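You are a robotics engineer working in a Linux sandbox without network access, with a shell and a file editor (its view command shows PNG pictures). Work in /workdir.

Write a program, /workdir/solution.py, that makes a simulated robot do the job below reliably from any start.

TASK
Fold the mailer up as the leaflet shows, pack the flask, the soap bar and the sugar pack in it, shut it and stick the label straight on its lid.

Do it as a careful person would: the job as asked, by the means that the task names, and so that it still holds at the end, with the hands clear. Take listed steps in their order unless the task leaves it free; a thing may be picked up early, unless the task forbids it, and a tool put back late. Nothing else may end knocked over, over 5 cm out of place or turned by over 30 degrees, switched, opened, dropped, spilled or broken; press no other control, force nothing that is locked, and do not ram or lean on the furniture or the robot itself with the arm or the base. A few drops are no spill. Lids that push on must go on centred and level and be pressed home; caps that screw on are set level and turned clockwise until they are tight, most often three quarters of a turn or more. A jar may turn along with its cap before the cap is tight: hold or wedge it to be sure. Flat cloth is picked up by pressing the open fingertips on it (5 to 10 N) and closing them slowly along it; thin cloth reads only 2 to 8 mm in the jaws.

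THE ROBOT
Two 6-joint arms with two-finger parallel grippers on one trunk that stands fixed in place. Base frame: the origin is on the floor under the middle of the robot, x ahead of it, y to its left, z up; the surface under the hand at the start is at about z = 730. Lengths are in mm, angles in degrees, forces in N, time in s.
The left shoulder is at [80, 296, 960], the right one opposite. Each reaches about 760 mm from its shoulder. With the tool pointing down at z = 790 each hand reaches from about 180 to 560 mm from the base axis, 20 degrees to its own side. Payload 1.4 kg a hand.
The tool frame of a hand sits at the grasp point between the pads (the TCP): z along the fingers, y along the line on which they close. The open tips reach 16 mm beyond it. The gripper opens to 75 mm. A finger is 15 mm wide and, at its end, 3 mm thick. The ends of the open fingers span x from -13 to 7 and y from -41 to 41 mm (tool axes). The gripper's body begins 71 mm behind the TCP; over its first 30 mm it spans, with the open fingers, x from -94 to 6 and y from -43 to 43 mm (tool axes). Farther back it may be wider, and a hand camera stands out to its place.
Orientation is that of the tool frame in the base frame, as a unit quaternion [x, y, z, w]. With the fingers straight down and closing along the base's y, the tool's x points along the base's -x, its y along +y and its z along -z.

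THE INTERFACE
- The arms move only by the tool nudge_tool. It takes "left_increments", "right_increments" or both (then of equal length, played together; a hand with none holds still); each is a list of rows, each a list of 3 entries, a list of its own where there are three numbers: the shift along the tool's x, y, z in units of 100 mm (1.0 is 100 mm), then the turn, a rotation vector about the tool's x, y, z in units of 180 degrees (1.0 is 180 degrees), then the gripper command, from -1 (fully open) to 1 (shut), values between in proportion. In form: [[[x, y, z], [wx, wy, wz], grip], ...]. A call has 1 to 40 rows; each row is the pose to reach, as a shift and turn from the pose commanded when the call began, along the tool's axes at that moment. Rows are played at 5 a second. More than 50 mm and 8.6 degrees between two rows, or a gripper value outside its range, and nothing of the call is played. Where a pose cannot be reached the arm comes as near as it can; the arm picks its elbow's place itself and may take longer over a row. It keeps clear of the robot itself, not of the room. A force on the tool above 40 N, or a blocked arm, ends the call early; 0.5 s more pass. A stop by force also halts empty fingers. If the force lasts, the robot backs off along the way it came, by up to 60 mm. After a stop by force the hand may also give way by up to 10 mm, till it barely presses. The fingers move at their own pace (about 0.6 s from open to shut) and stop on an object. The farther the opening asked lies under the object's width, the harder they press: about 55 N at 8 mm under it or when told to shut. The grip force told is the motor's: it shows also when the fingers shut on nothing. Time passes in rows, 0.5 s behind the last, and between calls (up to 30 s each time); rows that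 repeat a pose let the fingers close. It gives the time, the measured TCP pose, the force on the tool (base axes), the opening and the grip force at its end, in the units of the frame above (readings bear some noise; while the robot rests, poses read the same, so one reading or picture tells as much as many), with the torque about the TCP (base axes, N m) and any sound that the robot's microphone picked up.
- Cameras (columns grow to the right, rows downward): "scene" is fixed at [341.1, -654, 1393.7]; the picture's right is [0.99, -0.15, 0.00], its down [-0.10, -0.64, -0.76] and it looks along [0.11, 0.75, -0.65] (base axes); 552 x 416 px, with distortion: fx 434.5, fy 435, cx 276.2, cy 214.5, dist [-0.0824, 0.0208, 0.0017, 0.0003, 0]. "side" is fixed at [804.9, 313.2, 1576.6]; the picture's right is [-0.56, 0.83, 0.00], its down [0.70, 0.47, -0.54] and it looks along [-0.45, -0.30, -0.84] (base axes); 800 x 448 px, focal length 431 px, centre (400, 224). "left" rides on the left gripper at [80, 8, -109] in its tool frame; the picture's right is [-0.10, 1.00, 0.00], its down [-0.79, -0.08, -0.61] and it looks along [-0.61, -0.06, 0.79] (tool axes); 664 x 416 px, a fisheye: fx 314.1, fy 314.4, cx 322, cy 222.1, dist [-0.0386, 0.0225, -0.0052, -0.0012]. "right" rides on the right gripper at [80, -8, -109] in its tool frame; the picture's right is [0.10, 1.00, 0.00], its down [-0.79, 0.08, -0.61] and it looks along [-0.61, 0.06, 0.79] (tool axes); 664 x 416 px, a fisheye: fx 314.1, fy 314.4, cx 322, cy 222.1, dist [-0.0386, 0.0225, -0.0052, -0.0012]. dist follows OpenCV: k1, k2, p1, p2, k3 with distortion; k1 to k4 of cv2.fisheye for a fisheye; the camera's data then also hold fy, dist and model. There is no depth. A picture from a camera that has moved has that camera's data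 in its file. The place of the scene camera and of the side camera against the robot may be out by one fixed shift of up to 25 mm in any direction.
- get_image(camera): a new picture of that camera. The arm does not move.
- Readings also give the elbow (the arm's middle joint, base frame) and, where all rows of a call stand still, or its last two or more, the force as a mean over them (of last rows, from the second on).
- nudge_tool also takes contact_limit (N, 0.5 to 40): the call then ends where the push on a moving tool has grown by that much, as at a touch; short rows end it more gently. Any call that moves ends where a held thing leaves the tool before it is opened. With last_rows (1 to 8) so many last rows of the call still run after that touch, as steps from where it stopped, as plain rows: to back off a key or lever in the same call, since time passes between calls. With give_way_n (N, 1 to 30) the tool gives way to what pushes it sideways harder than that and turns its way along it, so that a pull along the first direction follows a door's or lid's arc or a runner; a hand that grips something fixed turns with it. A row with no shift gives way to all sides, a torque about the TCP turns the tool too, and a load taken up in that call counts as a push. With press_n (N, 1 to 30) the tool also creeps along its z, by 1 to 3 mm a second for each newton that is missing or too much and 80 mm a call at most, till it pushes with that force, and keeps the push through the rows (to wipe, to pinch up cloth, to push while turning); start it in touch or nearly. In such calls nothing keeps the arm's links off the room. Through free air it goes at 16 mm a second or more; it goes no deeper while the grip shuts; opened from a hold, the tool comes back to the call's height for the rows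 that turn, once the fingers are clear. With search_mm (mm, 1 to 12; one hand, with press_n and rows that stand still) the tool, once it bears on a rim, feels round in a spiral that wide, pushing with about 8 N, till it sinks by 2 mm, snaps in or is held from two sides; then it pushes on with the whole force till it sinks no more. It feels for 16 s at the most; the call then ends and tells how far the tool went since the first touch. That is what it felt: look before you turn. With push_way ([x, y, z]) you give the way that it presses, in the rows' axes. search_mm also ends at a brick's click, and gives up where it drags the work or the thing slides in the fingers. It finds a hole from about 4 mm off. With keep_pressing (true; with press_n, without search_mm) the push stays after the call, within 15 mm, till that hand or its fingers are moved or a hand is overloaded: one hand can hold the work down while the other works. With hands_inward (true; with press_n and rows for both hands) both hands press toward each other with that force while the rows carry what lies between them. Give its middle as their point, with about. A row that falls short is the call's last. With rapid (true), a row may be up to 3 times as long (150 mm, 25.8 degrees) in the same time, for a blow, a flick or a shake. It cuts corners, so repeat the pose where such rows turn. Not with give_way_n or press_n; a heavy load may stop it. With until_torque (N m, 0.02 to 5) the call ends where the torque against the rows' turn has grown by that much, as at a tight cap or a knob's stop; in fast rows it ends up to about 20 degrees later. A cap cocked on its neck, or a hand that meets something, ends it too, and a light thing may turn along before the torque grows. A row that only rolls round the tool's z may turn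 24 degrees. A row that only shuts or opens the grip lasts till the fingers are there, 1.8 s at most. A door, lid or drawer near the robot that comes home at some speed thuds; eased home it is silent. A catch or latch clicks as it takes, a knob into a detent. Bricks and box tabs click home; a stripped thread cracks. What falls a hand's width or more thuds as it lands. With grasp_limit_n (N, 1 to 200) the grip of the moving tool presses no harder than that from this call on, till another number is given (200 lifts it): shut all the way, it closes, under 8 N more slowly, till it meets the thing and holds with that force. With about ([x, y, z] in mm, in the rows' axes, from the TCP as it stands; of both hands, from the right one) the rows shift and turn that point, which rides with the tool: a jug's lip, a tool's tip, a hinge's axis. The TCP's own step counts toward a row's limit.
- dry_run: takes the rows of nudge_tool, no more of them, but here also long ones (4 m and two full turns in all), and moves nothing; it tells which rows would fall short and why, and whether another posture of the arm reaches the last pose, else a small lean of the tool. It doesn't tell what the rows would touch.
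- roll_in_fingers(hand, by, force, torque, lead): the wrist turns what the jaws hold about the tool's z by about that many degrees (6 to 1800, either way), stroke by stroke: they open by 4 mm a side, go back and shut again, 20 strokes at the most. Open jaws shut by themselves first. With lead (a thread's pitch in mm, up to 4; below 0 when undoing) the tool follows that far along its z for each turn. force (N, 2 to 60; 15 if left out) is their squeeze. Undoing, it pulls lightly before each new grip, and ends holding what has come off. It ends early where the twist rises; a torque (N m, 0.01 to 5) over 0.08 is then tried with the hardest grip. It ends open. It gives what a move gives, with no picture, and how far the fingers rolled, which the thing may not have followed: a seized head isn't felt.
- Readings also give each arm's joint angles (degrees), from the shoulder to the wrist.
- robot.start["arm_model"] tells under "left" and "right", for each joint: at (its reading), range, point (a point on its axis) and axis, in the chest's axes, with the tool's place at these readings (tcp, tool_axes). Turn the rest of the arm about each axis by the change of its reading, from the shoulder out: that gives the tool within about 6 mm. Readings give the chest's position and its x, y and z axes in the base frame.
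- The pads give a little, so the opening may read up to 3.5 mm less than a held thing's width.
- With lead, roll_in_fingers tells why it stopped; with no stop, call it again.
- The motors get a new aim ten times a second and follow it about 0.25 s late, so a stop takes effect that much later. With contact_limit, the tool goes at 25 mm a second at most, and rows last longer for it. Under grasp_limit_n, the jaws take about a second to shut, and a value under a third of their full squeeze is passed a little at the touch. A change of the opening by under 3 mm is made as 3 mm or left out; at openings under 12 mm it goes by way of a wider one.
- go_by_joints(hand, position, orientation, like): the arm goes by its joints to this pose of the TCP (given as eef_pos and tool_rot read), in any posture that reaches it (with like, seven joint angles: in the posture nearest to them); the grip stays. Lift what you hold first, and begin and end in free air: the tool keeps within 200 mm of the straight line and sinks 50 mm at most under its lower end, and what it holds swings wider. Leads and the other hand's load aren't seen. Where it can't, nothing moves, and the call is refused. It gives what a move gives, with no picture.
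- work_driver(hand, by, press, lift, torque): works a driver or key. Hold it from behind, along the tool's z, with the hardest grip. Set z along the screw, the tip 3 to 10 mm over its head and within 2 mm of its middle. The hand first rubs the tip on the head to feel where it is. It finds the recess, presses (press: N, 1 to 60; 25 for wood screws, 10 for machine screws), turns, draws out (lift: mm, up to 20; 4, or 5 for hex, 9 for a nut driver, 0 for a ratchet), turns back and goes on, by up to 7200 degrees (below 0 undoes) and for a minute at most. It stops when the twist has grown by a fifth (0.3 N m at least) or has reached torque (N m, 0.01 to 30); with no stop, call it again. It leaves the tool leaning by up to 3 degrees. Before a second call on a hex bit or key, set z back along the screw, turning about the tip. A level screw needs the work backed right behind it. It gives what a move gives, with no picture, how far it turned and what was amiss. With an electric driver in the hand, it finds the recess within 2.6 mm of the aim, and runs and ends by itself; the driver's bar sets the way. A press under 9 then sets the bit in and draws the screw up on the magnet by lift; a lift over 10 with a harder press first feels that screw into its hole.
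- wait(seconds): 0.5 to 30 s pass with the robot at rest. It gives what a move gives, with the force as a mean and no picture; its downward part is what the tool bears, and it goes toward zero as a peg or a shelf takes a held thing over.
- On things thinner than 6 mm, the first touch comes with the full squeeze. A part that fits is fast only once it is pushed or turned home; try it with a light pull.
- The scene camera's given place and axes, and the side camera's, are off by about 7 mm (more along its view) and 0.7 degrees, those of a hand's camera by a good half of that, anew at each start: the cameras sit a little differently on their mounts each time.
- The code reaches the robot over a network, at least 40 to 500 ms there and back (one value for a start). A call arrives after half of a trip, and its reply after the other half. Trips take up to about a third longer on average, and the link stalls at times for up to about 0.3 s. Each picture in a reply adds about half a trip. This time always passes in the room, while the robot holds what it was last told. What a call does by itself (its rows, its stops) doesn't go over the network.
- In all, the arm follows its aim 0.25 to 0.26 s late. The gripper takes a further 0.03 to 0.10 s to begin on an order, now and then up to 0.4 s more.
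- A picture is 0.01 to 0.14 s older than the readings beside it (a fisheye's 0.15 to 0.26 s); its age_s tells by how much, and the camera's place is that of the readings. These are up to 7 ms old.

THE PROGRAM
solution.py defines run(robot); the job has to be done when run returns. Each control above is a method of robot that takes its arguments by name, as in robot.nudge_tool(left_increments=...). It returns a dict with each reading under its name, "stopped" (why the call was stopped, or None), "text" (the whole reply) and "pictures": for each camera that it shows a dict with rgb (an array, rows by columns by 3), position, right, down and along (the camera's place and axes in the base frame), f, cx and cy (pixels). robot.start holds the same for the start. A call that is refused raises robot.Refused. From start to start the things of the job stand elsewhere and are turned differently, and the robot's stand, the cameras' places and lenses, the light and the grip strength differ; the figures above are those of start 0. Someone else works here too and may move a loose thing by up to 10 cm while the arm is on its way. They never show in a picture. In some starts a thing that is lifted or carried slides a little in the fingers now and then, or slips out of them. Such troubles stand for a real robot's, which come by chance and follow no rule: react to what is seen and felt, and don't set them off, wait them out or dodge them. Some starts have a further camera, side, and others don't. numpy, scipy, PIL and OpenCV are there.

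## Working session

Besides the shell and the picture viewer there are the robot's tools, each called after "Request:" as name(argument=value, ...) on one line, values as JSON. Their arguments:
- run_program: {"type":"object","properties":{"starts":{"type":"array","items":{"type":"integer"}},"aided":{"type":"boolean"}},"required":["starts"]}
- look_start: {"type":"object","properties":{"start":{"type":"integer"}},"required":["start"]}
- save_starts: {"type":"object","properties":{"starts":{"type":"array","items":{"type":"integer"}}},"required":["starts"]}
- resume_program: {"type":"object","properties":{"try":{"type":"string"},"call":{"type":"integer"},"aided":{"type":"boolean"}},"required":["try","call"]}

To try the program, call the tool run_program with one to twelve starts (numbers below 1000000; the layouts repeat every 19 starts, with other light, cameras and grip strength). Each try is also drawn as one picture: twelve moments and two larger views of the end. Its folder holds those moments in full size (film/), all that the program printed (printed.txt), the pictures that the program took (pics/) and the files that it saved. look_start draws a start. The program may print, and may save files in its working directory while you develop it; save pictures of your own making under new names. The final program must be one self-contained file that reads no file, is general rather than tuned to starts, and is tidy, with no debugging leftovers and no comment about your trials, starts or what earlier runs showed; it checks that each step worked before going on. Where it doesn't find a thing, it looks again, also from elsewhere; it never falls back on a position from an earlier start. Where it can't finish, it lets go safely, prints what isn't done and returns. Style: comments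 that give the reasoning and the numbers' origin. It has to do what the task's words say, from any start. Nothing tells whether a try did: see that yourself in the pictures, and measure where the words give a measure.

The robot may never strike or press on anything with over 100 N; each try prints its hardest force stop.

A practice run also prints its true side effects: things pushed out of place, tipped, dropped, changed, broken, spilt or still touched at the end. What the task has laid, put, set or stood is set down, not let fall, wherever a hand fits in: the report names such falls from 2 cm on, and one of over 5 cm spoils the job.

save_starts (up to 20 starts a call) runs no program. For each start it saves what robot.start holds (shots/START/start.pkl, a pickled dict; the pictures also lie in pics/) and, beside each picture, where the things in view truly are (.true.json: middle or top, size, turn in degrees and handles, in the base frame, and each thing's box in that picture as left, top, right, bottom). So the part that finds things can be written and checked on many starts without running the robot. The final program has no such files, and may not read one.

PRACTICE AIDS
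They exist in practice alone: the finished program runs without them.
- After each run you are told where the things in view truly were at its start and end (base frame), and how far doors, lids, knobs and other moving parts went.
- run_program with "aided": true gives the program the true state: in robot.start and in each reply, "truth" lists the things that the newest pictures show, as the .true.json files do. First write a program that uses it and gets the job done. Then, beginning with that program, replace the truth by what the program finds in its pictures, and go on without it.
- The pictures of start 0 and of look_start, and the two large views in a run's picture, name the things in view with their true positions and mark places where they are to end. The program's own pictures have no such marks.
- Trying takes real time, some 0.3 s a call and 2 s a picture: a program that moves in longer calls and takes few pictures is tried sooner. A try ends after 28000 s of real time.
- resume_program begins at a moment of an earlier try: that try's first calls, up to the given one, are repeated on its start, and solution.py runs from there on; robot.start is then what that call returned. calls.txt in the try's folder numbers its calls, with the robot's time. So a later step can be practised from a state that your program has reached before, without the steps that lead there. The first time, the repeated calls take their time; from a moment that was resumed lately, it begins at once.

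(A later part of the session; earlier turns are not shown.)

Request:
run_program(starts=[3,23,37,8,20,19,44,48,30,32,52,55], aided=true)

```text
start 3: the program ran to its end; ended at 2175 s after 833 calls; force stops 0; side effects: none; picture: runs/088_start3/film.png
truly, at the start (base frame, mm): mailer middle [279.0, 22.0, 731.0], turned -87.0 degrees; flask middle [273.0, 367.0, 740.0], turned 125.0 degrees; mailer inside top [283.0, 22.0, 733.0], turned -87.0 degrees; soap bar middle [460.0, 218.0, 740.0], turned -92.0 degrees; sugar pack middle [591.0, 226.0, 740.0], turned -151.0 degrees; label middle [549.0, -324.0, 805.0], turned -121.0 degrees; mailer right outer wall middle [287.0, -113.0, 731.0], turned to 0.0 degrees (shut 90.0, open 0.0); mailer right back ear middle [376.0, -99.0, 731.0], turned to 0.0 degrees (shut 90.0, open 0.0); mailer right wall top middle [289.0, -148.0, 731.0], turned to -0.0 degrees (shut 90.0, open 0.0); mailer right inner wall middle [291.0, -182.0, 732.0], turned to 0.0 degrees (shut 90.0, open 0.0); mailer left back ear middle [361.0, 153.0, 731.0], turned to 0.0 degrees (shut 90.0, open 0.0); mailer left wall top middle [269.0, 192.0, 731.0], turned to -0.0 degrees (shut 90.0, open 0.0); mailer left inner wall middle [267.0, 226.0, 732.0], turned to 0.0 degrees (shut 90.0, open 0.0); mailer left outer wall middle [271.0, 157.0, 731.0], turned to 0.0 degrees (shut 90.0, open 0.0); mailer right front ear middle [198.0, -109.0, 731.0], turned to -0.0 degrees (shut 90.0, open 0.0); mailer back wall middle [370.0, 27.0, 731.0], turned to -0.0 degrees (shut 90.0, open 0.0)
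truly, at the end (base frame, mm): mailer middle [383.0, 90.0, 731.0], turned -77.0 degrees; flask middle [391.0, 95.0, 743.0], turned -167.0 degrees; mailer inside top [387.0, 91.0, 733.0], turned -77.0 degrees; soap bar middle [414.0, 40.0, 743.0], turned 13.0 degrees; sugar pack middle [390.0, 148.0, 743.0], turned -167.0 degrees; label middle [384.0, 76.0, 794.0], turned -77.0 degrees; mailer left wall top middle [361.0, 188.0, 795.0], turned to 81.6 degrees (shut 90.0, open 0.0); mailer left outer wall middle [360.0, 191.0, 763.0], turned to 89.6 degrees (shut 90.0, open 0.0); mailer left inner wall middle [361.0, 184.0, 764.0], turned to 97.7 degrees (shut 90.0, open 0.0); mailer left front ear middle [328.0, 181.0, 762.0], turned to 89.5 degrees (shut 90.0, open 0.0); mailer left lid wing middle [363.0, 179.0, 769.0], turned to 94.3 degrees (shut 90.0, open 0.0); mailer left back ear middle [392.0, 195.0, 761.0], turned to 89.5 degrees (shut 90.0, open 0.0); mailer lid middle [383.0, 90.0, 792.0], turned to 91.3 degrees (shut 90.0, open 0.0); label feeder middle [600.0, -355.0, 767.0], turned -121.0 degrees; mailer front wall middle [325.0, 77.0, 763.0], turned to 89.4 degrees (shut 90.0, open 0.0); mailer tuck flap middle [328.0, 78.0, 762.0], turned to 88.3 degrees (shut 90.0, open 0.0)
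truly, parts that move: mailer right outer wall turns from 90 (shut) to 0 (open) degrees: 0 at the start, 0 to 90.4 on the way, 89.6 at the end; mailer right back ear turns from 90 (shut) to 0 (open) degrees: 0 at the start, 0 to 172 on the way, 89.5 at the end; mailer right wall top turns from 90 (shut) to 0 (open) degrees: -0 at the start, -2.9 to 106.8 on the way, 81.4 at the end; mailer right inner wall turns from 90 (shut) to 0 (open) degrees: 0 at the start, -14.9 to 116 on the way, 97.9 at the end; mailer left back ear turns from 90 (shut) to 0 (open) degrees: 0 at the start, 0 to 162.1 on the way, 89.5 at the end; mailer left wall top turns from 90 (shut) to 0 (open) degrees: -0 at the start, -3 to 107.1 on the way, 81.6 at the end; mailer left inner wall turns from 90 (shut) to 0 (open) degrees: 0 at the start, -9.2 to 113.3 on the way, 97.7 at the end; mailer left outer wall turns from 90 (shut) to 0 (open) degrees: 0 at the start, 0 to 90.4 on the way, 89.6 at the end

start 23: the program ran to its end; ended at 2117 s after 841 calls; force stops 0; side effects: none; picture: runs/088_start23/film.png
truly, at the start (base frame, mm): mailer middle [370.0, -72.0, 731.0], turned -112.0 degrees; flask middle [427.0, 319.0, 740.0], turned -148.0 degrees; mailer inside top [373.0, -74.0, 733.0], turned -112.0 degrees; soap bar middle [370.0, 218.0, 740.0], turned -178.0 degrees; sugar pack middle [587.0, 138.0, 740.0], turned 60.0 degrees; label middle [586.0, -353.0, 805.0], turned -101.0 degrees; mailer right outer wall middle [320.0, -198.0, 731.0], turned to -0.0 degrees (shut 90.0, open 0.0); mailer front wall middle [286.0, -39.0, 731.0], turned to 0.0 degrees (shut 90.0, open 0.0); mailer right front ear middle [240.0, -156.0, 731.0], turned to -0.0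 degrees (shut 90.0, open 0.0); mailer right wall top middle [307.0, -230.0, 731.0], turned to 0.0 degrees (shut 90.0, open 0.0); mailer right back ear middle [406.0, -222.0, 731.0], turned to 0.0 degrees (shut 90.0, open 0.0); mailer back wall middle [454.0, -106.0, 731.0], turned to -0.0 degrees (shut 90.0, open 0.0); mailer right inner wall middle [294.0, -262.0, 731.0], turned to 0.0 degrees (shut 90.0, open 0.0); mailer left front ear middle [333.0, 78.0, 731.0], turned to -0.0 degrees (shut 90.0, open 0.0); mailer left outer wall middle [420.0, 53.0, 731.0], turned to -0.0 degrees (shut 90.0, open 0.0); mailer right lid wing middle [494.0, -246.0, 731.0], turned to 0.0 degrees (shut 90.0, open 0.0)
truly, at the end (base frame, mm): mailer middle [354.0, 39.0, 731.0], turned -91.0 degrees; flask middle [364.0, 38.0, 743.0], turned 179.0 degrees; soap bar middle [369.0, -17.0, 743.0], turned 180.0 degrees; sugar pack middle [374.0, 93.0, 743.0], turned 176.0 degrees; label middle [355.0, 24.0, 794.0], turned -91.0 degrees; mailer left wall top middle [356.0, 139.0, 795.0], turned to 82.2 degrees (shut 90.0, open 0.0); mailer left front ear middle [323.0, 139.0, 762.0], turned to 89.5 degrees (shut 90.0, open 0.0); mailer left outer wall middle [356.0, 142.0, 763.0], turned to 89.6 degrees (shut 90.0, open 0.0); mailer left inner wall middle [356.0, 135.0, 764.0], turned to 97.1 degrees (shut 90.0, open 0.0); mailer left lid wing middle [356.0, 128.0, 769.0], turned to 95.7 degrees (shut 90.0, open 0.0); mailer left back ear middle [388.0, 138.0, 761.0], turned to 89.5 degrees (shut 90.0, open 0.0); mailer right wall top middle [352.0, -62.0, 795.0], turned to 81.8 degrees (shut 90.0, open 0.0); mailer right outer wall middle [352.0, -65.0, 763.0], turned to 89.6 degrees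 (shut 90.0, open 0.0); mailer right front ear middle [319.0, -61.0, 762.0], turned to 89.5 degrees (shut 90.0, open 0.0); mailer right inner wall middle [353.0, -58.0, 764.0], turned to 97.5 degrees (shut 90.0, open 0.0); mailer lid middle [355.0, 39.0, 792.0], turned to 91.4 degrees (shut 90.0, open 0.0)
truly, parts that move: mailer right outer wall turns from 90 (shut) to 0 (open) degrees: -0 at the start, -0.1 to 89.8 on the way, 89.6 at the end; mailer front wall turns from 90 (shut) to 0 (open) degrees: 0 at the start, 0 to 141.4 on the way, 89.4 at the end; mailer right front ear turns from 90 (shut) to 0 (open) degrees: -0 at the start, -10.8 to 172 on the way, 89.5 at the end; mailer right wall top turns from 90 (shut) to 0 (open) degrees: 0 at the start, -2.9 to 106.4 on the way, 81.8 at the end; mailer right back ear turns from 90 (shut) to 0 (open) degrees: 0 at the start, 0 to 172 on the way, 89.5 at the end; mailer back wall turns from 90 (shut) to 0 (open) degrees: -0 at the start, -0.2 to 91.2 on the way, 90.9 at the end; mailer right inner wall turns from 90 (shut) to 0 (open) degrees: 0 at the start, -14.3 to 115.1 on the way, 97.5 at the end; mailer left front ear turns from 90 (shut) to 0 (open) degrees: -0 at the start, -10.8 to 172 on the way, 89.5 at the end

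start 37: the program ran to its end; ended at 3302 s after 1317 calls; force stops 0; side effects: po box right side is still touched; po box right inner is still touched; po box left side is still touched; po box left inner is still touched; picture: runs/088_start37/film.png
truly, at the start (base frame, mm): mailer middle [319.0, 78.0, 731.0], turned -95.0 degrees; flask middle [308.0, 396.0, 740.0], turned -51.0 degrees; mailer inside top [323.0, 77.0, 733.0], turned -95.0 degrees; soap bar middle [447.0, 454.0, 740.0], turned -7.0 degrees; sugar pack middle [563.0, 371.0, 740.0], turned 5.0 degrees; label middle [403.0, -198.0, 805.0], turned -64.0 degrees; mailer front wall middle [229.0, 86.0, 731.0], turned to 0.0 degrees (shut 90.0, open 0.0); mailer right front ear middle [219.0, -40.0, 731.0], turned to -0.0 degrees (shut 90.0, open 0.0); mailer right outer wall middle [307.0, -57.0, 731.0], turned to -0.0 degrees (shut 90.0, open 0.0); mailer right wall top middle [304.0, -91.0, 731.0], turned to 0.0 degrees (shut 90.0, open 0.0); mailer back wall middle [409.0, 70.0, 731.0], turned to -0.0 degrees (shut 90.0, open 0.0); mailer right back ear middle [397.0, -56.0, 731.0], turned to 0.0 degrees (shut 90.0, open 0.0); mailer right inner wall middle [301.0, -126.0, 731.0], turned to 0.0 degrees (shut 90.0, open 0.0); mailer left front ear middle [241.0, 211.0, 731.0], turned to -0.0 degrees (shut 90.0, open 0.0); mailer left outer wall middle [331.0, 212.0, 731.0], turned to -0.0 degrees (shut 90.0, open 0.0); mailer left inner wall middle [336.0, 281.0, 731.0], turned to 0.0 degrees (shut 90.0, open 0.0)
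truly, at the end (base frame, mm): mailer middle [375.0, 205.0, 732.0], turned -95.0 degrees; flask middle [344.0, 439.0, 740.0], turned 7.0 degrees; mailer inside top [379.0, 205.0, 733.0], turned -95.0 degrees; soap bar middle [447.0, 454.0, 740.0], turned -7.0 degrees; sugar pack middle [563.0, 371.0, 740.0], turned 5.0 degrees; label middle [333.0, -145.0, 730.0], turned -99.0 degrees; mailer left inner wall middle [384.0, 302.0, 764.0], turned to 95.4 degrees (shut 90.0, open 0.0); mailer left outer wall middle [385.0, 308.0, 763.0], turned to 90.0 degrees (shut 90.0, open 0.0); mailer right front ear middle [334.0, 109.0, 762.0], turned to 90.0 degrees (shut 90.0, open 0.0); mailer left wall top middle [385.0, 305.0, 795.0], turned to 85.0 degrees (shut 90.0, open 0.0); mailer right inner wall middle [366.0, 109.0, 767.0], turned to 121.3 degrees (shut 90.0, open 0.0); mailer right wall top middle [366.0, 106.0, 796.0], turned to 58.0 degrees (shut 90.0, open 0.0); mailer right outer wall middle [366.0, 103.0, 763.0], turned to 90.4 degrees (shut 90.0, open 0.0); mailer left back ear middle [418.0, 302.0, 762.0], turned to 89.6 degrees (shut 90.0, open 0.0); mailer left front ear middle [352.0, 308.0, 762.0], turned to 89.6 degrees (shut 90.0, open 0.0); mailer right back ear middle [399.0, 103.0, 762.0], turned to 90.0 degrees (shut 90.0, open 0.0)
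truly, parts that move: mailer front wall turns from 90 (shut) to 0 (open) degrees: 0 at the start, 0 to 141.5 on the way, 90.1 at the end; mailer right front ear turns from 90 (shut) to 0 (open) degrees: -0 at the start, -11 to 172 on the way, 90 at the end; mailer right outer wall turns from 90 (shut) to 0 (open) degrees: -0 at the start, -0 to 90.5 on the way, 90.4 at the end; mailer right wall top turns from 90 (shut) to 0 (open) degrees: 0 at the start, -2.9 to 62 on the way, 58 at the end; mailer back wall turns from 90 (shut) to 0 (open) degrees: -0 at the start, -0.1 to 88.3 on the way, 88.3 at the end; mailer right back ear turns from 90 (shut) to 0 (open) degrees: 0 at the start, 0 to 172 on the way, 90 at the end; mailer right inner wall turns from 90 (shut) to 0 (open) degrees: 0 at the start, -0.1 to 122.4 on the way, 121.3 at the end; mailer left front ear turns from 90 (shut) to 0 (open) degrees: -0 at the start, -11 to 171 on the way, 89.6 at the end

start 8: the program ran to its end; ended at 2489 s after 914 calls; force stops 0; side effects: po box flap is still touched; picture: runs/088_start8/film.png
truly, at the start (base frame, mm): mailer middle [236.0, -50.0, 731.0], turned -100.0 degrees; flask middle [293.0, 355.0, 740.0], turned 125.0 degrees; mailer inside top [240.0, -51.0, 733.0], turned -100.0 degrees; soap bar middle [430.0, 192.0, 740.0], turned -173.0 degrees; sugar pack middle [452.0, 344.0, 740.0], turned 125.0 degrees; label middle [375.0, -287.0, 805.0], turned -125.0 degrees; mailer back wall middle [326.0, -66.0, 731.0], turned to -0.0 degrees (shut 90.0, open 0.0); mailer lid middle [413.0, -82.0, 731.0], turned to -0.0 degrees (shut 90.0, open 0.0); mailer right back ear middle [302.0, -190.0, 731.0], turned to 0.0 degrees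 (shut 90.0, open 0.0); mailer left inner wall middle [272.0, 151.0, 731.0], turned to 0.0 degrees (shut 90.0, open 0.0); mailer right lid wing middle [393.0, -196.0, 731.0], turned to 0.0 degrees (shut 90.0, open 0.0); mailer right outer wall middle [212.0, -183.0, 731.0], turned to -0.0 degrees (shut 90.0, open 0.0); mailer left wall top middle [266.0, 117.0, 731.0], turned to 0.0 degrees (shut 90.0, open 0.0); mailer left back ear middle [346.0, 58.0, 731.0], turned to 0.0 degrees (shut 90.0, open 0.0); mailer left lid wing middle [434.0, 31.0, 731.0], turned to 0.0 degrees (shut 90.0, open 0.0); mailer right wall top middle [206.0, -218.0, 731.0], turned to 0.0 degrees (shut 90.0, open 0.0)
truly, at the end (base frame, mm): mailer middle [362.0, 72.0, 731.0], turned -72.0 degrees; flask middle [370.0, 75.0, 743.0], turned -162.0 degrees; mailer inside top [366.0, 73.0, 733.0], turned -72.0 degrees; soap bar middle [392.0, 20.0, 743.0], turned -162.0 degrees; sugar pack middle [363.0, 132.0, 743.0], turned -166.0 degrees; label middle [375.0, -287.0, 805.0], turned -125.0 degrees; mailer front wall middle [307.0, 54.0, 763.0], turned to 90.9 degrees (shut 90.0, open 0.0); mailer tuck flap middle [310.0, 55.0, 840.0], turned to 82.1 degrees (shut 90.0, open 0.0); mailer right lid wing middle [387.0, -15.0, 809.0], turned to 95.6 degrees (shut 90.0, open 0.0); mailer right wall top middle [393.0, -24.0, 795.0], turned to 81.7 degrees (shut 90.0, open 0.0); mailer right inner wall middle [392.0, -20.0, 764.0], turned to 97.6 degrees (shut 90.0, open 0.0); mailer right outer wall middle [394.0, -27.0, 763.0], turned to 89.6 degrees (shut 90.0, open 0.0); mailer lid middle [373.0, 75.0, 828.0], turned to 53.9 degrees (shut 90.0, open 0.0); mailer right back ear middle [424.0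, -14.0, 761.0], turned to 89.5 degrees (shut 90.0, open 0.0); mailer back wall middle [418.0, 90.0, 763.0], turned to 90.9 degrees (shut 90.0, open 0.0); mailer left front ear middle [301.0, 157.0, 761.0], turned to 89.5 degrees (shut 90.0, open 0.0)
truly, parts that move: mailer back wall turns from 90 (shut) to 0 (open) degrees: -0 at the start, -0.1 to 91.2 on the way, 90.9 at the end; mailer lid turns from 90 (shut) to 0 (open) degrees: -0 at the start, -2 to 86.4 on the way, 53.9 at the end; mailer right back ear turns from 90 (shut) to 0 (open) degrees: 0 at the start, 0 to 172 on the way, 89.5 at the end; mailer left inner wall turns from 90 (shut) to 0 (open) degrees: 0 at the start, -14.1 to 112.7 on the way, 96.1 at the end; mailer right lid wing turns from 90 (shut) to 0 (open) degrees: 0 at the start, -1 to 160.7 on the way, 95.6 at the end; mailer right outer wall turns from 90 (shut) to 0 (open) degrees: -0 at the start, -0 to 90.2 on the way, 89.6 at the end; mailer left wall top turns from 90 (shut) to 0 (open) degrees: 0 at the start, -3 to 105.8 on the way, 83.2 at the end; mailer left back ear turns from 90 (shut) to 0 (open) degrees: 0 at the start, 0 to 159.6 on the way, 89.5 at the end

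start 20: the program ran to its end; ended at 2087 s after 747 calls; force stops 0; side effects: none; picture: runs/088_start20/film.png
truly, at the start (base frame, mm): mailer middle [359.0, 7.0, 731.0], turned -103.0 degrees; flask middle [289.0, 307.0, 740.0], turned -63.0 degrees; mailer inside top [363.0, 6.0, 733.0], turned -103.0 degrees; soap bar middle [563.0, 183.0, 740.0], turned 19.0 degrees; sugar pack middle [430.0, 386.0, 740.0], turned -178.0 degrees; label middle [481.0, -375.0, 805.0], turned -118.0 degrees; mailer left front ear middle [301.0, 150.0, 731.0], turned to -0.0 degrees (shut 90.0, open 0.0); mailer left inner wall middle [406.0, 205.0, 731.0], turned to 0.0 degrees (shut 90.0, open 0.0); mailer left wall top middle [398.0, 172.0, 731.0], turned to 0.0 degrees (shut 90.0, open 0.0); label feeder middle [534.0, -403.0, 767.0], turned -118.0 degrees; mailer left outer wall middle [390.0, 138.0, 731.0], turned to -0.0 degrees (shut 90.0, open 0.0); mailer left back ear middle [475.0, 109.0, 731.0], turned to 0.0 degrees (shut 90.0, open 0.0); mailer front wall middle [271.0, 27.0, 731.0], turned to 0.0 degrees (shut 90.0, open 0.0); mailer back wall middle [447.0, -14.0, 731.0], turned to -0.0 degrees (shut 90.0, open 0.0); mailer right inner wall middle [312.0, -192.0, 731.0], turned to 0.0 degrees (shut 90.0, open 0.0); mailer left lid wing middle [561.0, 77.0, 731.0], turned to 0.0 degrees (shut 90.0, open 0.0)
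truly, at the end (base frame, mm): mailer middle [392.0, -15.0, 731.0], turned -88.0 degrees; flask middle [401.0, -17.0, 743.0], turned 2.0 degrees; mailer inside top [396.0, -15.0, 733.0], turned -88.0 degrees; soap bar middle [405.0, -75.0, 743.0], turned 2.0 degrees; sugar pack middle [396.0, 40.0, 743.0], turned -179.0 degrees; label middle [392.0, -30.0, 794.0], turned -88.0 degrees; label feeder middle [534.0, -403.0, 767.0], turned -118.0 degrees; mailer right wall top middle [395.0, -115.0, 795.0], turned to 80.9 degrees (shut 90.0, open 0.0); mailer right front ear middle [362.0, -116.0, 762.0], turned to 89.5 degrees (shut 90.0, open 0.0); mailer right outer wall middle [395.0, -119.0, 763.0], turned to 89.6 degrees (shut 90.0, open 0.0); mailer right inner wall middle [395.0, -112.0, 765.0], turned to 98.3 degrees (shut 90.0, open 0.0); mailer left wall top middle [389.0, 85.0, 795.0], turned to 82.3 degrees (shut 90.0, open 0.0); mailer right lid wing middle [395.0, -104.0, 769.0], turned to 97.2 degrees (shut 90.0, open 0.0); mailer right back ear middle [427.0, -114.0, 761.0], turned to 89.5 degrees (shut 90.0, open 0.0); mailer left front ear middle [356.0, 84.0, 762.0], turned to 89.5 degrees (shut 90.0, open 0.0); mailer left outer wall middle [389.0, 88.0, 763.0], turned to 89.6 degrees (shut 90.0, open 0.0)
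truly, parts that move: mailer left front ear turns from 90 (shut) to 0 (open) degrees: -0 at the start, -10.1 to 172 on the way, 89.5 at the end; mailer left inner wall turns from 90 (shut) to 0 (open) degrees: 0 at the start, 0 to 120.1 on the way, 97 at the end; mailer left wall top turns from 90 (shut) to 0 (open) degrees: 0 at the start, -2.8 to 101.6 on the way, 82.3 at the end; mailer left outer wall turns from 90 (shut) to 0 (open) degrees: -0 at the start, -0 to 90.4 on the way, 89.6 at the end; mailer left back ear turns from 90 (shut) to 0 (open) degrees: 0 at the start, 0 to 172 on the way, 89.5 at the end; mailer front wall turns from 90 (shut) to 0 (open) degrees: 0 at the start, 0 to 141.1 on the way, 89.4 at the end; mailer back wall turns from 90 (shut) to 0 (open) degrees: -0 at the start, -0.1 to 91.2 on the way, 90.9 at the end; mailer right inner wall turns from 90 (shut) to 0 (open) degrees: 0 at the start, 0 to 111.5 on the way, 98.3 at the end

start 19: the program ran to its end; ended at 2159 s after 785 calls; force stops 0; side effects: none; picture: runs/088_start19/film.png
truly, at the start (base frame, mm): mailer middle [371.0, 35.0, 731.0], turned -127.0 degrees; flask middle [413.0, 320.0, 740.0], turned -149.0 degrees; mailer inside top [374.0, 33.0, 733.0], turned -127.0 degrees; soap bar middle [638.0, 232.0, 740.0], turned -177.0 degrees; sugar pack middle [545.0, 276.0, 740.0], turned 113.0 degrees; label middle [491.0, -295.0, 805.0], turned -98.0 degrees; mailer right outer wall middle [290.0, -72.0, 731.0], turned to -0.0 degrees (shut 90.0, open 0.0); mailer right back ear middle [366.0, -119.0, 731.0], turned to 0.0 degrees (shut 90.0, open 0.0); mailer right wall top middle [268.0, -100.0, 731.0], turned to 0.0 degrees (shut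 90.0, open 0.0); mailer right inner wall middle [248.0, -128.0, 731.0], turned to 0.0 degrees (shut 90.0, open 0.0); mailer right front ear middle [224.0, -12.0, 731.0], turned to -0.0 degrees (shut 90.0, open 0.0); mailer right lid wing middle [445.0, -165.0, 731.0], turned to 0.0 degrees (shut 90.0, open 0.0); mailer back wall middle [443.0, -20.0, 731.0], turned to -0.0 degrees (shut 90.0, open 0.0); mailer front wall middle [299.0, 90.0, 731.0], turned to 0.0 degrees (shut 90.0, open 0.0); mailer lid middle [514.0, -73.0, 731.0], turned to -0.0 degrees (shut 90.0, open 0.0); mailer tuck flap middle [582.0, -125.0, 731.0], turned to -0.0 degrees (shut 90.0, open 0.0)
truly, at the end (base frame, mm): mailer middle [380.0, 49.0, 731.0], turned -82.0 degrees; flask middle [387.0, 50.0, 743.0], turned -172.0 degrees; mailer inside top [384.0, 50.0, 733.0], turned -82.0 degrees; soap bar middle [404.0, -4.0, 743.0], turned -170.0 degrees; sugar pack middle [380.0, 106.0, 743.0], turned -174.0 degrees; label middle [385.0, 33.0, 794.0], turned -82.0 degrees; mailer left wall top middle [366.0, 148.0, 795.0], turned to 80.9 degrees (shut 90.0, open 0.0); label feeder middle [550.0, -303.0, 767.0], turned -98.0 degrees; mailer left outer wall middle [366.0, 152.0, 763.0], turned to 89.6 degrees (shut 90.0, open 0.0); mailer left front ear middle [334.0, 144.0, 762.0], turned to 89.5 degrees (shut 90.0, open 0.0); mailer left inner wall middle [367.0, 145.0, 765.0], turned to 98.4 degrees (shut 90.0, open 0.0); mailer left lid wing middle [369.0, 138.0, 769.0], turned to 97.0 degrees (shut 90.0, open 0.0); mailer left back ear middle [398.0, 153.0, 761.0], turned to 89.6 degrees (shut 90.0, open 0.0); mailer right wall top middle [395.0, -50.0, 795.0], turned to 80.6 degrees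 (shut 90.0, open 0.0); mailer right front ear middle [362.0, -55.0, 762.0], turned to 89.5 degrees (shut 90.0, open 0.0); mailer lid middle [381.0, 49.0, 792.0], turned to 91.3 degrees (shut 90.0, open 0.0)
truly, parts that move: mailer right outer wall turns from 90 (shut) to 0 (open) degrees: -0 at the start, -0.1 to 89.8 on the way, 89.6 at the end; mailer right back ear turns from 90 (shut) to 0 (open) degrees: 0 at the start, 0 to 168.9 on the way, 89.5 at the end; mailer right wall top turns from 90 (shut) to 0 (open) degrees: 0 at the start, -2.6 to 98.5 on the way, 80.6 at the end; mailer right inner wall turns from 90 (shut) to 0 (open) degrees: 0 at the start, -0.1 to 145 on the way, 98.6 at the end; mailer right front ear turns from 90 (shut) to 0 (open) degrees: -0 at the start, -9.9 to 172 on the way, 89.5 at the end; mailer right lid wing turns from 90 (shut) to 0 (open) degrees: 0 at the start, 0 to 161.6 on the way, 96.6 at the end; mailer back wall turns from 90 (shut) to 0 (open) degrees: -0 at the start, -0 to 91.2 on the way, 91 at the end; mailer front wall turns from 90 (shut) to 0 (open) degrees: 0 at the start, 0 to 141 on the way, 89.4 at the end

start 44: the program ran to its end; ended at 2026 s after 776 calls; force stops 0; side effects: none; picture: runs/088_start44/film.png
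truly, at the start (base frame, mm): mailer middle [334.0, -68.0, 731.0], turned -99.0 degrees; flask middle [465.0, 206.0, 740.0], turned -18.0 degrees; mailer inside top [338.0, -68.0, 733.0], turned -99.0 degrees; soap bar middle [653.0, 300.0, 740.0], turned 170.0 degrees; sugar pack middle [236.0, 383.0, 740.0], turned 83.0 degrees; label middle [301.0, -401.0, 805.0], turned -102.0 degrees; mailer front wall middle [245.0, -54.0, 731.0], turned to 0.0 degrees (shut 90.0, open 0.0); mailer right outer wall middle [313.0, -201.0, 731.0], turned to -0.0 degrees (shut 90.0, open 0.0); mailer back wall middle [423.0, -82.0, 731.0], turned to -0.0 degrees (shut 90.0, open 0.0); mailer right front ear middle [226.0, -179.0, 731.0], turned to -0.0 degrees (shut 90.0, open 0.0); mailer right wall top middle [308.0, -236.0, 731.0], turned to 0.0 degrees (shut 90.0, open 0.0); mailer right back ear middle [402.0, -206.0, 731.0], turned to 0.0 degrees (shut 90.0, open 0.0); mailer right inner wall middle [302.0, -269.0, 731.0], turned to 0.0 degrees (shut 90.0, open 0.0); mailer left outer wall middle [355.0, 66.0, 731.0], turned to -0.0 degrees (shut 90.0, open 0.0); mailer left front ear middle [265.0, 71.0, 731.0], turned to -0.0 degrees (shut 90.0, open 0.0); mailer left back ear middle [441.0, 43.0, 731.0], turned to 0.0 degrees (shut 90.0, open 0.0)
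truly, at the end (base frame, mm): mailer middle [401.0, -10.0, 731.0], turned -88.0 degrees; flask middle [408.0, -11.0, 743.0], turned 2.0 degrees; mailer inside top [405.0, -10.0, 733.0], turned -88.0 degrees; soap bar middle [413.0, -68.0, 743.0], turned -177.0 degrees; sugar pack middle [413.0, 46.0, 743.0], turned 0.0 degrees; label middle [410.0, -19.0, 794.0], turned -97.0 degrees; label feeder middle [360.0, -413.0, 767.0], turned -102.0 degrees; mailer right wall top middle [403.0, -110.0, 795.0], turned to 82.0 degrees (shut 90.0, open 0.0); mailer left wall top middle [398.0, 90.0, 795.0], turned to 82.9 degrees (shut 90.0, open 0.0); mailer right front ear middle [370.0, -111.0, 762.0], turned to 89.5 degrees (shut 90.0, open 0.0); mailer right outer wall middle [403.0, -113.0, 763.0], turned to 89.6 degrees (shut 90.0, open 0.0); mailer left front ear middle [365.0, 89.0, 762.0], turned to 89.5 degrees (shut 90.0, open 0.0); mailer left outer wall middle [398.0, 94.0, 763.0], turned to 89.6 degrees (shut 90.0, open 0.0); mailer right inner wall middle [403.0, -106.0, 764.0], turned to 97.3 degrees (shut 90.0, open 0.0); mailer left inner wall middle [398.0, 87.0, 764.0], turned to 96.4 degrees (shut 90.0, open 0.0); mailer right lid wing middle [404.0, -99.0, 769.0], turned to 97.6 degrees (shut 90.0, open 0.0)
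truly, parts that move: mailer front wall turns from 90 (shut) to 0 (open) degrees: 0 at the start, 0 to 141.5 on the way, 89.4 at the end; mailer right outer wall turns from 90 (shut) to 0 (open) degrees: -0 at the start, -0.2 to 90.4 on the way, 89.6 at the end; mailer back wall turns from 90 (shut) to 0 (open) degrees: -0 at the start, -0.1 to 91.2 on the way, 91 at the end; mailer right front ear turns from 90 (shut) to 0 (open) degrees: -0 at the start, -11 to 172 on the way, 89.5 at the end; mailer right wall top turns from 90 (shut) to 0 (open) degrees: 0 at the start, -2.9 to 106.1 on the way, 82 at the end; mailer right back ear turns from 90 (shut) to 0 (open) degrees: 0 at the start, 0 to 172 on the way, 89.5 at the end; mailer right inner wall turns from 90 (shut) to 0 (open) degrees: 0 at the start, -2.9 to 111.8 on the way, 97.3 at the end; mailer left outer wall turns from 90 (shut) to 0 (open) degrees: -0 at the start, -0 to 90.4 on the way, 89.6 at the end

start 48: the program ran to its end; ended at 2039 s after 813 calls; force stops 0; side effects: none; picture: runs/088_start48/film.png
truly, at the start (base frame, mm): mailer middle [388.0, 133.0, 731.0], turned -85.0 degrees; flask middle [510.0, 386.0, 740.0], turned 2.0 degrees; mailer inside top [392.0, 133.0, 733.0], turned -85.0 degrees; soap bar middle [648.0, 418.0, 740.0], turned -75.0 degrees; sugar pack middle [582.0, 526.0, 740.0], turned -6.0 degrees; label middle [456.0, -204.0, 805.0], turned -100.0 degrees; mailer right front ear middle [310.0, 0.0, 731.0], turned to -0.0 degrees (shut 90.0, open 0.0); mailer front wall middle [298.0, 125.0, 731.0], turned to 0.0 degrees (shut 90.0, open 0.0); mailer right outer wall middle [400.0, -1.0, 731.0], turned to -0.0 degrees (shut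 90.0, open 0.0); mailer right wall top middle [403.0, -36.0, 731.0], turned to 0.0 degrees (shut 90.0, open 0.0); mailer right inner wall middle [406.0, -70.0, 731.0], turned to 0.0 degrees (shut 90.0, open 0.0); mailer right back ear middle [488.0, 15.0, 731.0], turned to 0.0 degrees (shut 90.0, open 0.0); mailer left front ear middle [289.0, 251.0, 731.0], turned to -0.0 degrees (shut 90.0, open 0.0); mailer back wall middle [479.0, 141.0, 731.0], turned to -0.0 degrees (shut 90.0, open 0.0); mailer left outer wall middle [377.0, 268.0, 731.0], turned to -0.0 degrees (shut 90.0, open 0.0); mailer left wall top middle [374.0, 302.0, 731.0], turned to 0.0 degrees (shut 90.0, open 0.0)
truly, at the end (base frame, mm): mailer middle [350.0, 47.0, 731.0], turned -91.0 degrees; flask middle [359.0, 46.0, 743.0], turned 0.0 degrees; soap bar middle [368.0, -10.0, 743.0], turned 0.0 degrees; sugar pack middle [365.0, 102.0, 743.0], turned -3.0 degrees; label middle [361.0, 34.0, 794.0], turned -92.0 degrees; mailer left wall top middle [351.0, 147.0, 795.0], turned to 81.2 degrees (shut 90.0, open 0.0); mailer left outer wall middle [351.0, 151.0, 763.0], turned to 89.6 degrees (shut 90.0, open 0.0); mailer left front ear middle [318.0, 148.0, 762.0], turned to 89.5 degrees (shut 90.0, open 0.0); mailer left inner wall middle [351.0, 143.0, 765.0], turned to 98.0 degrees (shut 90.0, open 0.0); mailer left lid wing middle [352.0, 137.0, 769.0], turned to 95.7 degrees (shut 90.0, open 0.0); mailer left back ear middle [383.0, 147.0, 761.0], turned to 89.5 degrees (shut 90.0, open 0.0); red hose coupling middle [100.0, -499.0, 737.0], turned 90.0 degrees; label feeder middle [515.0, -215.0, 767.0], turned -100.0 degrees; mailer right wall top middle [349.0, -53.0, 795.0], turned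 to 81.6 degrees (shut 90.0, open 0.0); mailer lid middle [350.0, 47.0, 792.0], turned to 91.4 degrees (shut 90.0, open 0.0); mailer right outer wall middle [349.0, -56.0, 763.0], turned to 89.6 degrees (shut 90.0, open 0.0)
truly, parts that move: mailer right front ear turns from 90 (shut) to 0 (open) degrees: -0 at the start, -10 to 172 on the way, 89.5 at the end; mailer front wall turns from 90 (shut) to 0 (open) degrees: 0 at the start, 0 to 141 on the way, 89.4 at the end; mailer right outer wall turns from 90 (shut) to 0 (open) degrees: -0 at the start, -0.1 to 90.4 on the way, 89.6 at the end; mailer right wall top turns from 90 (shut) to 0 (open) degrees: 0 at the start, -2.8 to 107.8 on the way, 81.6 at the end; mailer right inner wall turns from 90 (shut) to 0 (open) degrees: 0 at the start, -15.2 to 142.3 on the way, 97.7 at the end; mailer right back ear turns from 90 (shut) to 0 (open) degrees: 0 at the start, 0 to 172 on the way, 89.5 at the end; mailer left front ear turns from 90 (shut) to 0 (open) degrees: -0 at the start, -10 to 171.8 on the way, 89.5 at the end; mailer back wall turns from 90 (shut) to 0 (open) degrees: -0 at the start, -0 to 91.2 on the way, 90.9 at the end

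start 30: the program ran to its end; ended at 2517 s after 1049 calls; force stops 1, the hardest at 52 N; side effects: none; picture: runs/088_start30/film.png
truly, at the start (base frame, mm): mailer middle [330.0, -24.0, 732.0], turned -73.0 degrees; flask middle [256.0, 361.0, 740.0], turned -165.0 degrees; mailer inside top [334.0, -23.0, 733.0], turned -73.0 degrees; soap bar middle [439.0, 330.0, 740.0], turned -91.0 degrees; sugar pack middle [508.0, 229.0, 740.0], turned 16.0 degrees; label middle [283.0, -303.0, 805.0], turned -111.0 degrees; mailer front wall middle [244.0, -50.0, 732.0], turned to 0.0 degrees (shut 90.0, open 0.0); mailer right outer wall middle [369.0, -153.0, 732.0], turned to 0.0 degrees (shut 90.0, open 0.0); mailer right front ear middle [282.0, -171.0, 732.0], turned to 0.0 degrees (shut 90.0, open 0.0); mailer right wall top middle [380.0, -187.0, 732.0], turned to -0.0 degrees (shut 90.0, open 0.0); mailer back wall middle [417.0, 2.0, 732.0], turned to -0.0 degrees (shut 90.0, open 0.0); mailer right back ear middle [452.0, -119.0, 732.0], turned to -0.0 degrees (shut 90.0, open 0.0); mailer right inner wall middle [389.0, -220.0, 732.0], turned to -0.0 degrees (shut 90.0, open 0.0); mailer left front ear middle [208.0, 71.0, 732.0], turned to 0.0 degrees (shut 90.0, open 0.0); mailer left outer wall middle [291.0, 105.0, 732.0], turned to 0.0 degrees (shut 90.0, open 0.0); mailer left inner wall middle [271.0, 171.0, 732.0], turned to 0.0 degrees (shut 90.0, open 0.0)
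truly, at the end (base frame, mm): mailer middle [356.0, 51.0, 731.0], turned -89.0 degrees; flask middle [366.0, 51.0, 743.0], turned -179.0 degrees; mailer inside top [360.0, 51.0, 733.0], turned -89.0 degrees; sugar pack middle [368.0, 107.0, 743.0], turned 0.0 degrees; label middle [357.0, 35.0, 794.0], turned -90.0 degrees; label feeder middle [339.0, -325.0, 767.0], turned -111.0 degrees; mailer left wall top middle [355.0, 152.0, 795.0], turned to 79.3 degrees (shut 90.0, open 0.0); mailer left outer wall middle [355.0, 155.0, 763.0], turned to 89.7 degrees (shut 90.0, open 0.0); mailer left front ear middle [322.0, 151.0, 762.0], turned to 89.5 degrees (shut 90.0, open 0.0); mailer left inner wall middle [355.0, 148.0, 765.0], turned to 99.9 degrees (shut 90.0, open 0.0); mailer left lid wing middle [356.0, 141.0, 769.0], turned to 95.4 degrees (shut 90.0, open 0.0); mailer left back ear middle [387.0, 152.0, 761.0], turned to 89.5 degrees (shut 90.0, open 0.0); mailer lid middle [356.0, 51.0, 792.0], turned to 91.3 degrees (shut 90.0, open 0.0); mailer right wall top middle [357.0, -49.0, 795.0], turned to 80.8 degrees (shut 90.0, open 0.0); mailer front wall middle [297.0, 51.0, 763.0], turned to 89.4 degrees (shut 90.0, open 0.0); mailer tuck flap middle [300.0, 51.0, 762.0], turned to 88.3 degrees (shut 90.0, open 0.0)
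truly, parts that move: mailer front wall turns from 90 (shut) to 0 (open) degrees: 0 at the start, 0 to 142.3 on the way, 89.4 at the end; mailer right outer wall turns from 90 (shut) to 0 (open) degrees: 0 at the start, -0.1 to 90.4 on the way, 89.6 at the end; mailer right front ear turns from 90 (shut) to 0 (open) degrees: 0 at the start, -12.6 to 172 on the way, 89.5 at the end; mailer right wall top turns from 90 (shut) to 0 (open) degrees: -0 at the start, -3.1 to 111.1 on the way, 80.8 at the end; mailer back wall turns from 90 (shut) to 0 (open) degrees: -0 at the start, -0.1 to 91.2 on the way, 91 at the end; mailer right back ear turns from 90 (shut) to 0 (open) degrees: -0 at the start, -0 to 172 on the way, 89.5 at the end; mailer right inner wall turns from 90 (shut) to 0 (open) degrees: -0 at the start, -6.8 to 110.4 on the way, 98.4 at the end; mailer left front ear turns from 90 (shut) to 0 (open) degrees: 0 at the start, -12.6 to 172 on the way, 89.5 at the end

start 32: the program ran to its end; ended at 2371 s after 881 calls; force stops 0; side effects: none; picture: runs/088_start32/film.png
truly, at the start (base frame, mm): mailer middle [283.0, -17.0, 731.0], turned -114.0 degrees; flask middle [287.0, 398.0, 740.0], turned -154.0 degrees; mailer inside top [287.0, -19.0, 733.0], turned -114.0 degrees; soap bar middle [598.0, 385.0, 740.0], turned 64.0 degrees; sugar pack middle [529.0, 215.0, 740.0], turned -71.0 degrees; label middle [279.0, -311.0, 805.0], turned -106.0 degrees; label feeder middle [336.0, -327.0, 767.0], turned -106.0 degrees; mailer left inner wall middle [366.0, 169.0, 731.0], turned to 0.0 degrees (shut 90.0, open 0.0); mailer left wall top middle [352.0, 138.0, 731.0], turned to 0.0 degrees (shut 90.0, open 0.0);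 mailer left front ear middle [253.0, 134.0, 731.0], turned to -0.0 degrees (shut 90.0, open 0.0); mailer left outer wall middle [338.0, 106.0, 731.0], turned to -0.0 degrees (shut 90.0, open 0.0); mailer left back ear middle [416.0, 62.0, 731.0], turned to 0.0 degrees (shut 90.0, open 0.0); mailer right inner wall middle [200.0, -204.0, 731.0], turned to 0.0 degrees (shut 90.0, open 0.0); mailer right lid wing middle [401.0, -196.0, 731.0], turned to 0.0 degrees (shut 90.0, open 0.0); mailer right back ear middle [313.0, -169.0, 731.0], turned to 0.0 degrees (shut 90.0, open 0.0); mailer right wall top middle [214.0, -173.0, 731.0], turned to 0.0 degrees (shut 90.0, open 0.0)
truly, at the end (base frame, mm): mailer middle [355.0, 44.0, 731.0], turned -89.0 degrees; flask middle [363.0, 43.0, 743.0], turned -179.0 degrees; mailer inside top [359.0, 44.0, 733.0], turned -89.0 degrees; soap bar middle [365.0, -14.0, 743.0], turned 1.0 degrees; sugar pack middle [364.0, 100.0, 743.0], turned -1.0 degrees; label middle [350.0, 23.0, 794.0], turned -93.0 degrees; label feeder middle [336.0, -327.0, 767.0], turned -106.0 degrees; mailer left wall top middle [353.0, 144.0, 795.0], turned to 80.6 degrees (shut 90.0, open 0.0); mailer left outer wall middle [353.0, 147.0, 763.0], turned to 89.6 degrees (shut 90.0, open 0.0); mailer left front ear middle [320.0, 143.0, 762.0], turned to 89.5 degrees (shut 90.0, open 0.0); mailer left inner wall middle [353.0, 140.0, 765.0], turned to 98.7 degrees (shut 90.0, open 0.0); mailer left lid wing middle [354.0, 134.0, 769.0], turned to 94.9 degrees (shut 90.0, open 0.0); mailer left back ear middle [385.0, 144.0, 761.0], turned to 89.5 degrees (shut 90.0, open 0.0); mailer right wall top middle [356.0, -56.0, 795.0], turned to 80.6 degrees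 (shut 90.0, open 0.0); mailer right outer wall middle [356.0, -60.0, 763.0], turned to 89.6 degrees (shut 90.0, open 0.0); mailer right front ear middle [323.0, -57.0, 762.0], turned to 89.5 degrees (shut 90.0, open 0.0)
truly, parts that move: mailer left inner wall turns from 90 (shut) to 0 (open) degrees: 0 at the start, 0 to 121.4 on the way, 98.7 at the end; mailer left wall top turns from 90 (shut) to 0 (open) degrees: 0 at the start, -2.8 to 99.7 on the way, 80.6 at the end; mailer left front ear turns from 90 (shut) to 0 (open) degrees: -0 at the start, -13 to 172 on the way, 89.5 at the end; mailer left outer wall turns from 90 (shut) to 0 (open) degrees: -0 at the start, -0.1 to 90.4 on the way, 89.6 at the end; mailer left back ear turns from 90 (shut) to 0 (open) degrees: 0 at the start, 0 to 172 on the way, 89.5 at the end; mailer right inner wall turns from 90 (shut) to 0 (open) degrees: 0 at the start, -0.8 to 120.7 on the way, 98.7 at the end; mailer right lid wing turns from 90 (shut) to 0 (open) degrees: 0 at the start, 0 to 162.8 on the way, 97.5 at the end; mailer right back ear turns from 90 (shut) to 0 (open) degrees: 0 at the start, 0 to 165.1 on the way, 89.5 at the end

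start 52: the program ran to its end; ended at 1953 s after 785 calls; force stops 0; side effects: none; picture: runs/088_start52/film.png
truly, at the start (base frame, mm): mailer middle [293.0, 25.0, 731.0], turned -83.0 degrees; flask middle [424.0, 407.0, 740.0], turned -174.0 degrees; mailer inside top [297.0, 25.0, 733.0], turned -83.0 degrees; soap bar middle [433.0, 320.0, 740.0], turned -9.0 degrees; sugar pack middle [551.0, 390.0, 740.0], turned -122.0 degrees; label middle [458.0, -243.0, 805.0], turned -107.0 degrees; mailer front wall middle [204.0, 14.0, 731.0], turned to 0.0 degrees (shut 90.0, open 0.0); mailer right outer wall middle [309.0, -109.0, 731.0], turned to -0.0 degrees (shut 90.0, open 0.0); mailer right front ear middle [219.0, -111.0, 731.0], turned to -0.0 degrees (shut 90.0, open 0.0); mailer right wall top middle [313.0, -144.0, 731.0], turned to 0.0 degrees (shut 90.0, open 0.0); mailer back wall middle [383.0, 35.0, 731.0], turned to -0.0 degrees (shut 90.0, open 0.0); mailer right back ear middle [396.0, -91.0, 731.0], turned to 0.0 degrees (shut 90.0, open 0.0); mailer right inner wall middle [317.0, -178.0, 731.0], turned to 0.0 degrees (shut 90.0, open 0.0); mailer left front ear middle [190.0, 140.0, 731.0], turned to -0.0 degrees (shut 90.0, open 0.0); mailer left inner wall middle [270.0, 227.0, 731.0], turned to 0.0 degrees (shut 90.0, open 0.0); mailer left outer wall middle [278.0, 159.0, 731.0], turned to -0.0 degrees (shut 90.0, open 0.0)
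truly, at the end (base frame, mm): mailer middle [330.0, 18.0, 731.0], turned -97.0 degrees; flask middle [337.0, 20.0, 743.0], turned 172.0 degrees; mailer inside top [334.0, 18.0, 733.0], turned -97.0 degrees; soap bar middle [334.0, -37.0, 743.0], turned -6.0 degrees; sugar pack middle [347.0, 75.0, 743.0], turned 170.0 degrees; label middle [339.0, 3.0, 794.0], turned -103.0 degrees; mailer left wall top middle [342.0, 118.0, 795.0], turned to 83.7 degrees (shut 90.0, open 0.0); label feeder middle [515.0, -260.0, 767.0], turned -107.0 degrees; mailer left front ear middle [310.0, 121.0, 762.0], turned to 89.5 degrees (shut 90.0, open 0.0); mailer left outer wall middle [343.0, 121.0, 763.0], turned to 89.6 degrees (shut 90.0, open 0.0); mailer left inner wall middle [342.0, 114.0, 764.0], turned to 95.6 degrees (shut 90.0, open 0.0); mailer left lid wing middle [342.0, 108.0, 769.0], turned to 93.9 degrees (shut 90.0, open 0.0); mailer left back ear middle [374.0, 114.0, 761.0], turned to 89.5 degrees (shut 90.0, open 0.0); mailer right wall top middle [318.0, -81.0, 795.0], turned to 81.2 degrees (shut 90.0, open 0.0); mailer right outer wall middle [318.0, -85.0, 763.0], turned to 89.6 degrees (shut 90.0, open 0.0); mailer right back ear middle [350.0, -85.0, 761.0], turned to 89.5 degrees (shut 90.0, open 0.0)
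truly, parts that move: mailer front wall turns from 90 (shut) to 0 (open) degrees: 0 at the start, 0 to 141.7 on the way, 89.4 at the end; mailer right outer wall turns from 90 (shut) to 0 (open) degrees: -0 at the start, -0 to 90.4 on the way, 89.6 at the end; mailer right front ear turns from 90 (shut) to 0 (open) degrees: -0 at the start, -11.4 to 172 on the way, 89.5 at the end; mailer right wall top turns from 90 (shut) to 0 (open) degrees: 0 at the start, -2.8 to 106.1 on the way, 81.2 at the end; mailer back wall turns from 90 (shut) to 0 (open) degrees: -0 at the start, -0 to 91.2 on the way, 90.8 at the end; mailer right back ear turns from 90 (shut) to 0 (open) degrees: 0 at the start, 0 to 172 on the way, 89.5 at the end; mailer right inner wall turns from 90 (shut) to 0 (open) degrees: 0 at the start, -6.2 to 111.8 on the way, 98.1 at the end; mailer left front ear turns from 90 (shut) to 0 (open) degrees: -0 at the start, -11.4 to 171.8 on the way, 89.5 at the end

start 55: the program ran to its end; ended at 2355 s after 900 calls; force stops 0; side effects: none; picture: runs/088_start55/film.png
truly, at the start (base frame, mm): mailer middle [272.0, 58.0, 731.0], turned -86.0 degrees; flask middle [428.0, 362.0, 740.0], turned -63.0 degrees; mailer inside top [276.0, 58.0, 733.0], turned -86.0 degrees; soap bar middle [545.0, 387.0, 740.0], turned -166.0 degrees; sugar pack middle [405.0, 496.0, 740.0], turned 137.0 degrees; label middle [462.0, -276.0, 805.0], turned -110.0 degrees; mailer front wall middle [182.0, 51.0, 731.0], turned to -0.0 degrees (shut 90.0, open 0.0); mailer right outer wall middle [282.0, -77.0, 731.0], turned to -0.0 degrees (shut 90.0, open 0.0); mailer back wall middle [362.0, 65.0, 731.0], turned to -0.0 degrees (shut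 90.0, open 0.0); mailer right front ear middle [192.0, -75.0, 731.0], turned to -0.0 degrees (shut 90.0, open 0.0); mailer right back ear middle [370.0, -61.0, 731.0], turned to 0.0 degrees (shut 90.0, open 0.0); mailer right wall top middle [284.0, -111.0, 731.0], turned to 0.0 degrees (shut 90.0, open 0.0); mailer left outer wall middle [262.0, 193.0, 731.0], turned to -0.0 degrees (shut 90.0, open 0.0); mailer right inner wall middle [287.0, -146.0, 731.0], turned to 0.0 degrees (shut 90.0, open 0.0); mailer left front ear middle [174.0, 177.0, 731.0], turned to -0.0 degrees (shut 90.0, open 0.0); mailer left back ear middle [351.0, 190.0, 731.0], turned to 0.0 degrees (shut 90.0, open 0.0)
truly, at the end (base frame, mm): mailer middle [342.0, 68.0, 731.0], turned -76.0 degrees; soap bar middle [371.0, 12.0, 743.0], turned -164.0 degrees; sugar pack middle [344.0, 128.0, 743.0], turned -168.0 degrees; label middle [362.0, 65.0, 795.0], turned -76.0 degrees; mailer left wall top middle [317.0, 165.0, 795.0], turned to 81.4 degrees (shut 90.0, open 0.0); mailer left outer wall middle [316.0, 168.0, 763.0], turned to 89.6 degrees (shut 90.0, open 0.0); mailer left back ear middle [348.0, 173.0, 761.0], turned to 89.5 degrees (shut 90.0, open 0.0); mailer left inner wall middle [318.0, 161.0, 765.0], turned to 97.8 degrees (shut 90.0, open 0.0); label feeder middle [518.0, -297.0, 767.0], turned -110.0 degrees; mailer left lid wing middle [321.0, 155.0, 769.0], turned to 95.6 degrees (shut 90.0, open 0.0); mailer left front ear middle [285.0, 156.0, 762.0], turned to 89.5 degrees (shut 90.0, open 0.0); mailer lid middle [343.0, 68.0, 792.0], turned to 91.3 degrees (shut 90.0, open 0.0); mailer back wall middle [399.0, 82.0, 763.0], turned to 91.0 degrees (shut 90.0,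 open 0.0); red hose coupling middle [50.0, -549.0, 737.0], turned 90.0 degrees; mailer tuck flap middle [288.0, 53.0, 762.0], turned to 88.3 degrees (shut 90.0, open 0.0); mailer front wall middle [285.0, 53.0, 763.0], turned to 89.4 degrees (shut 90.0, open 0.0)
truly, parts that move: mailer front wall turns from 90 (shut) to 0 (open) degrees: -0 at the start, -0 to 141.6 on the way, 89.4 at the end; mailer right outer wall turns from 90 (shut) to 0 (open) degrees: -0 at the start, -0 to 90.4 on the way, 89.6 at the end; mailer back wall turns from 90 (shut) to 0 (open) degrees: -0 at the start, -0.1 to 91.2 on the way, 91 at the end; mailer right front ear turns from 90 (shut) to 0 (open) degrees: -0 at the start, -11.1 to 172 on the way, 89.5 at the end; mailer right back ear turns from 90 (shut) to 0 (open) degrees: 0 at the start, 0 to 169.8 on the way, 89.5 at the end; mailer right wall top turns from 90 (shut) to 0 (open) degrees: 0 at the start, -3.1 to 99.2 on the way, 81.6 at the end; mailer left outer wall turns from 90 (shut) to 0 (open) degrees: -0 at the start, -0.1 to 90.4 on the way, 89.6 at the end; mailer right inner wall turns from 90 (shut) to 0 (open) degrees: 0 at the start, 0 to 120.3 on the way, 97.7 at the end
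```

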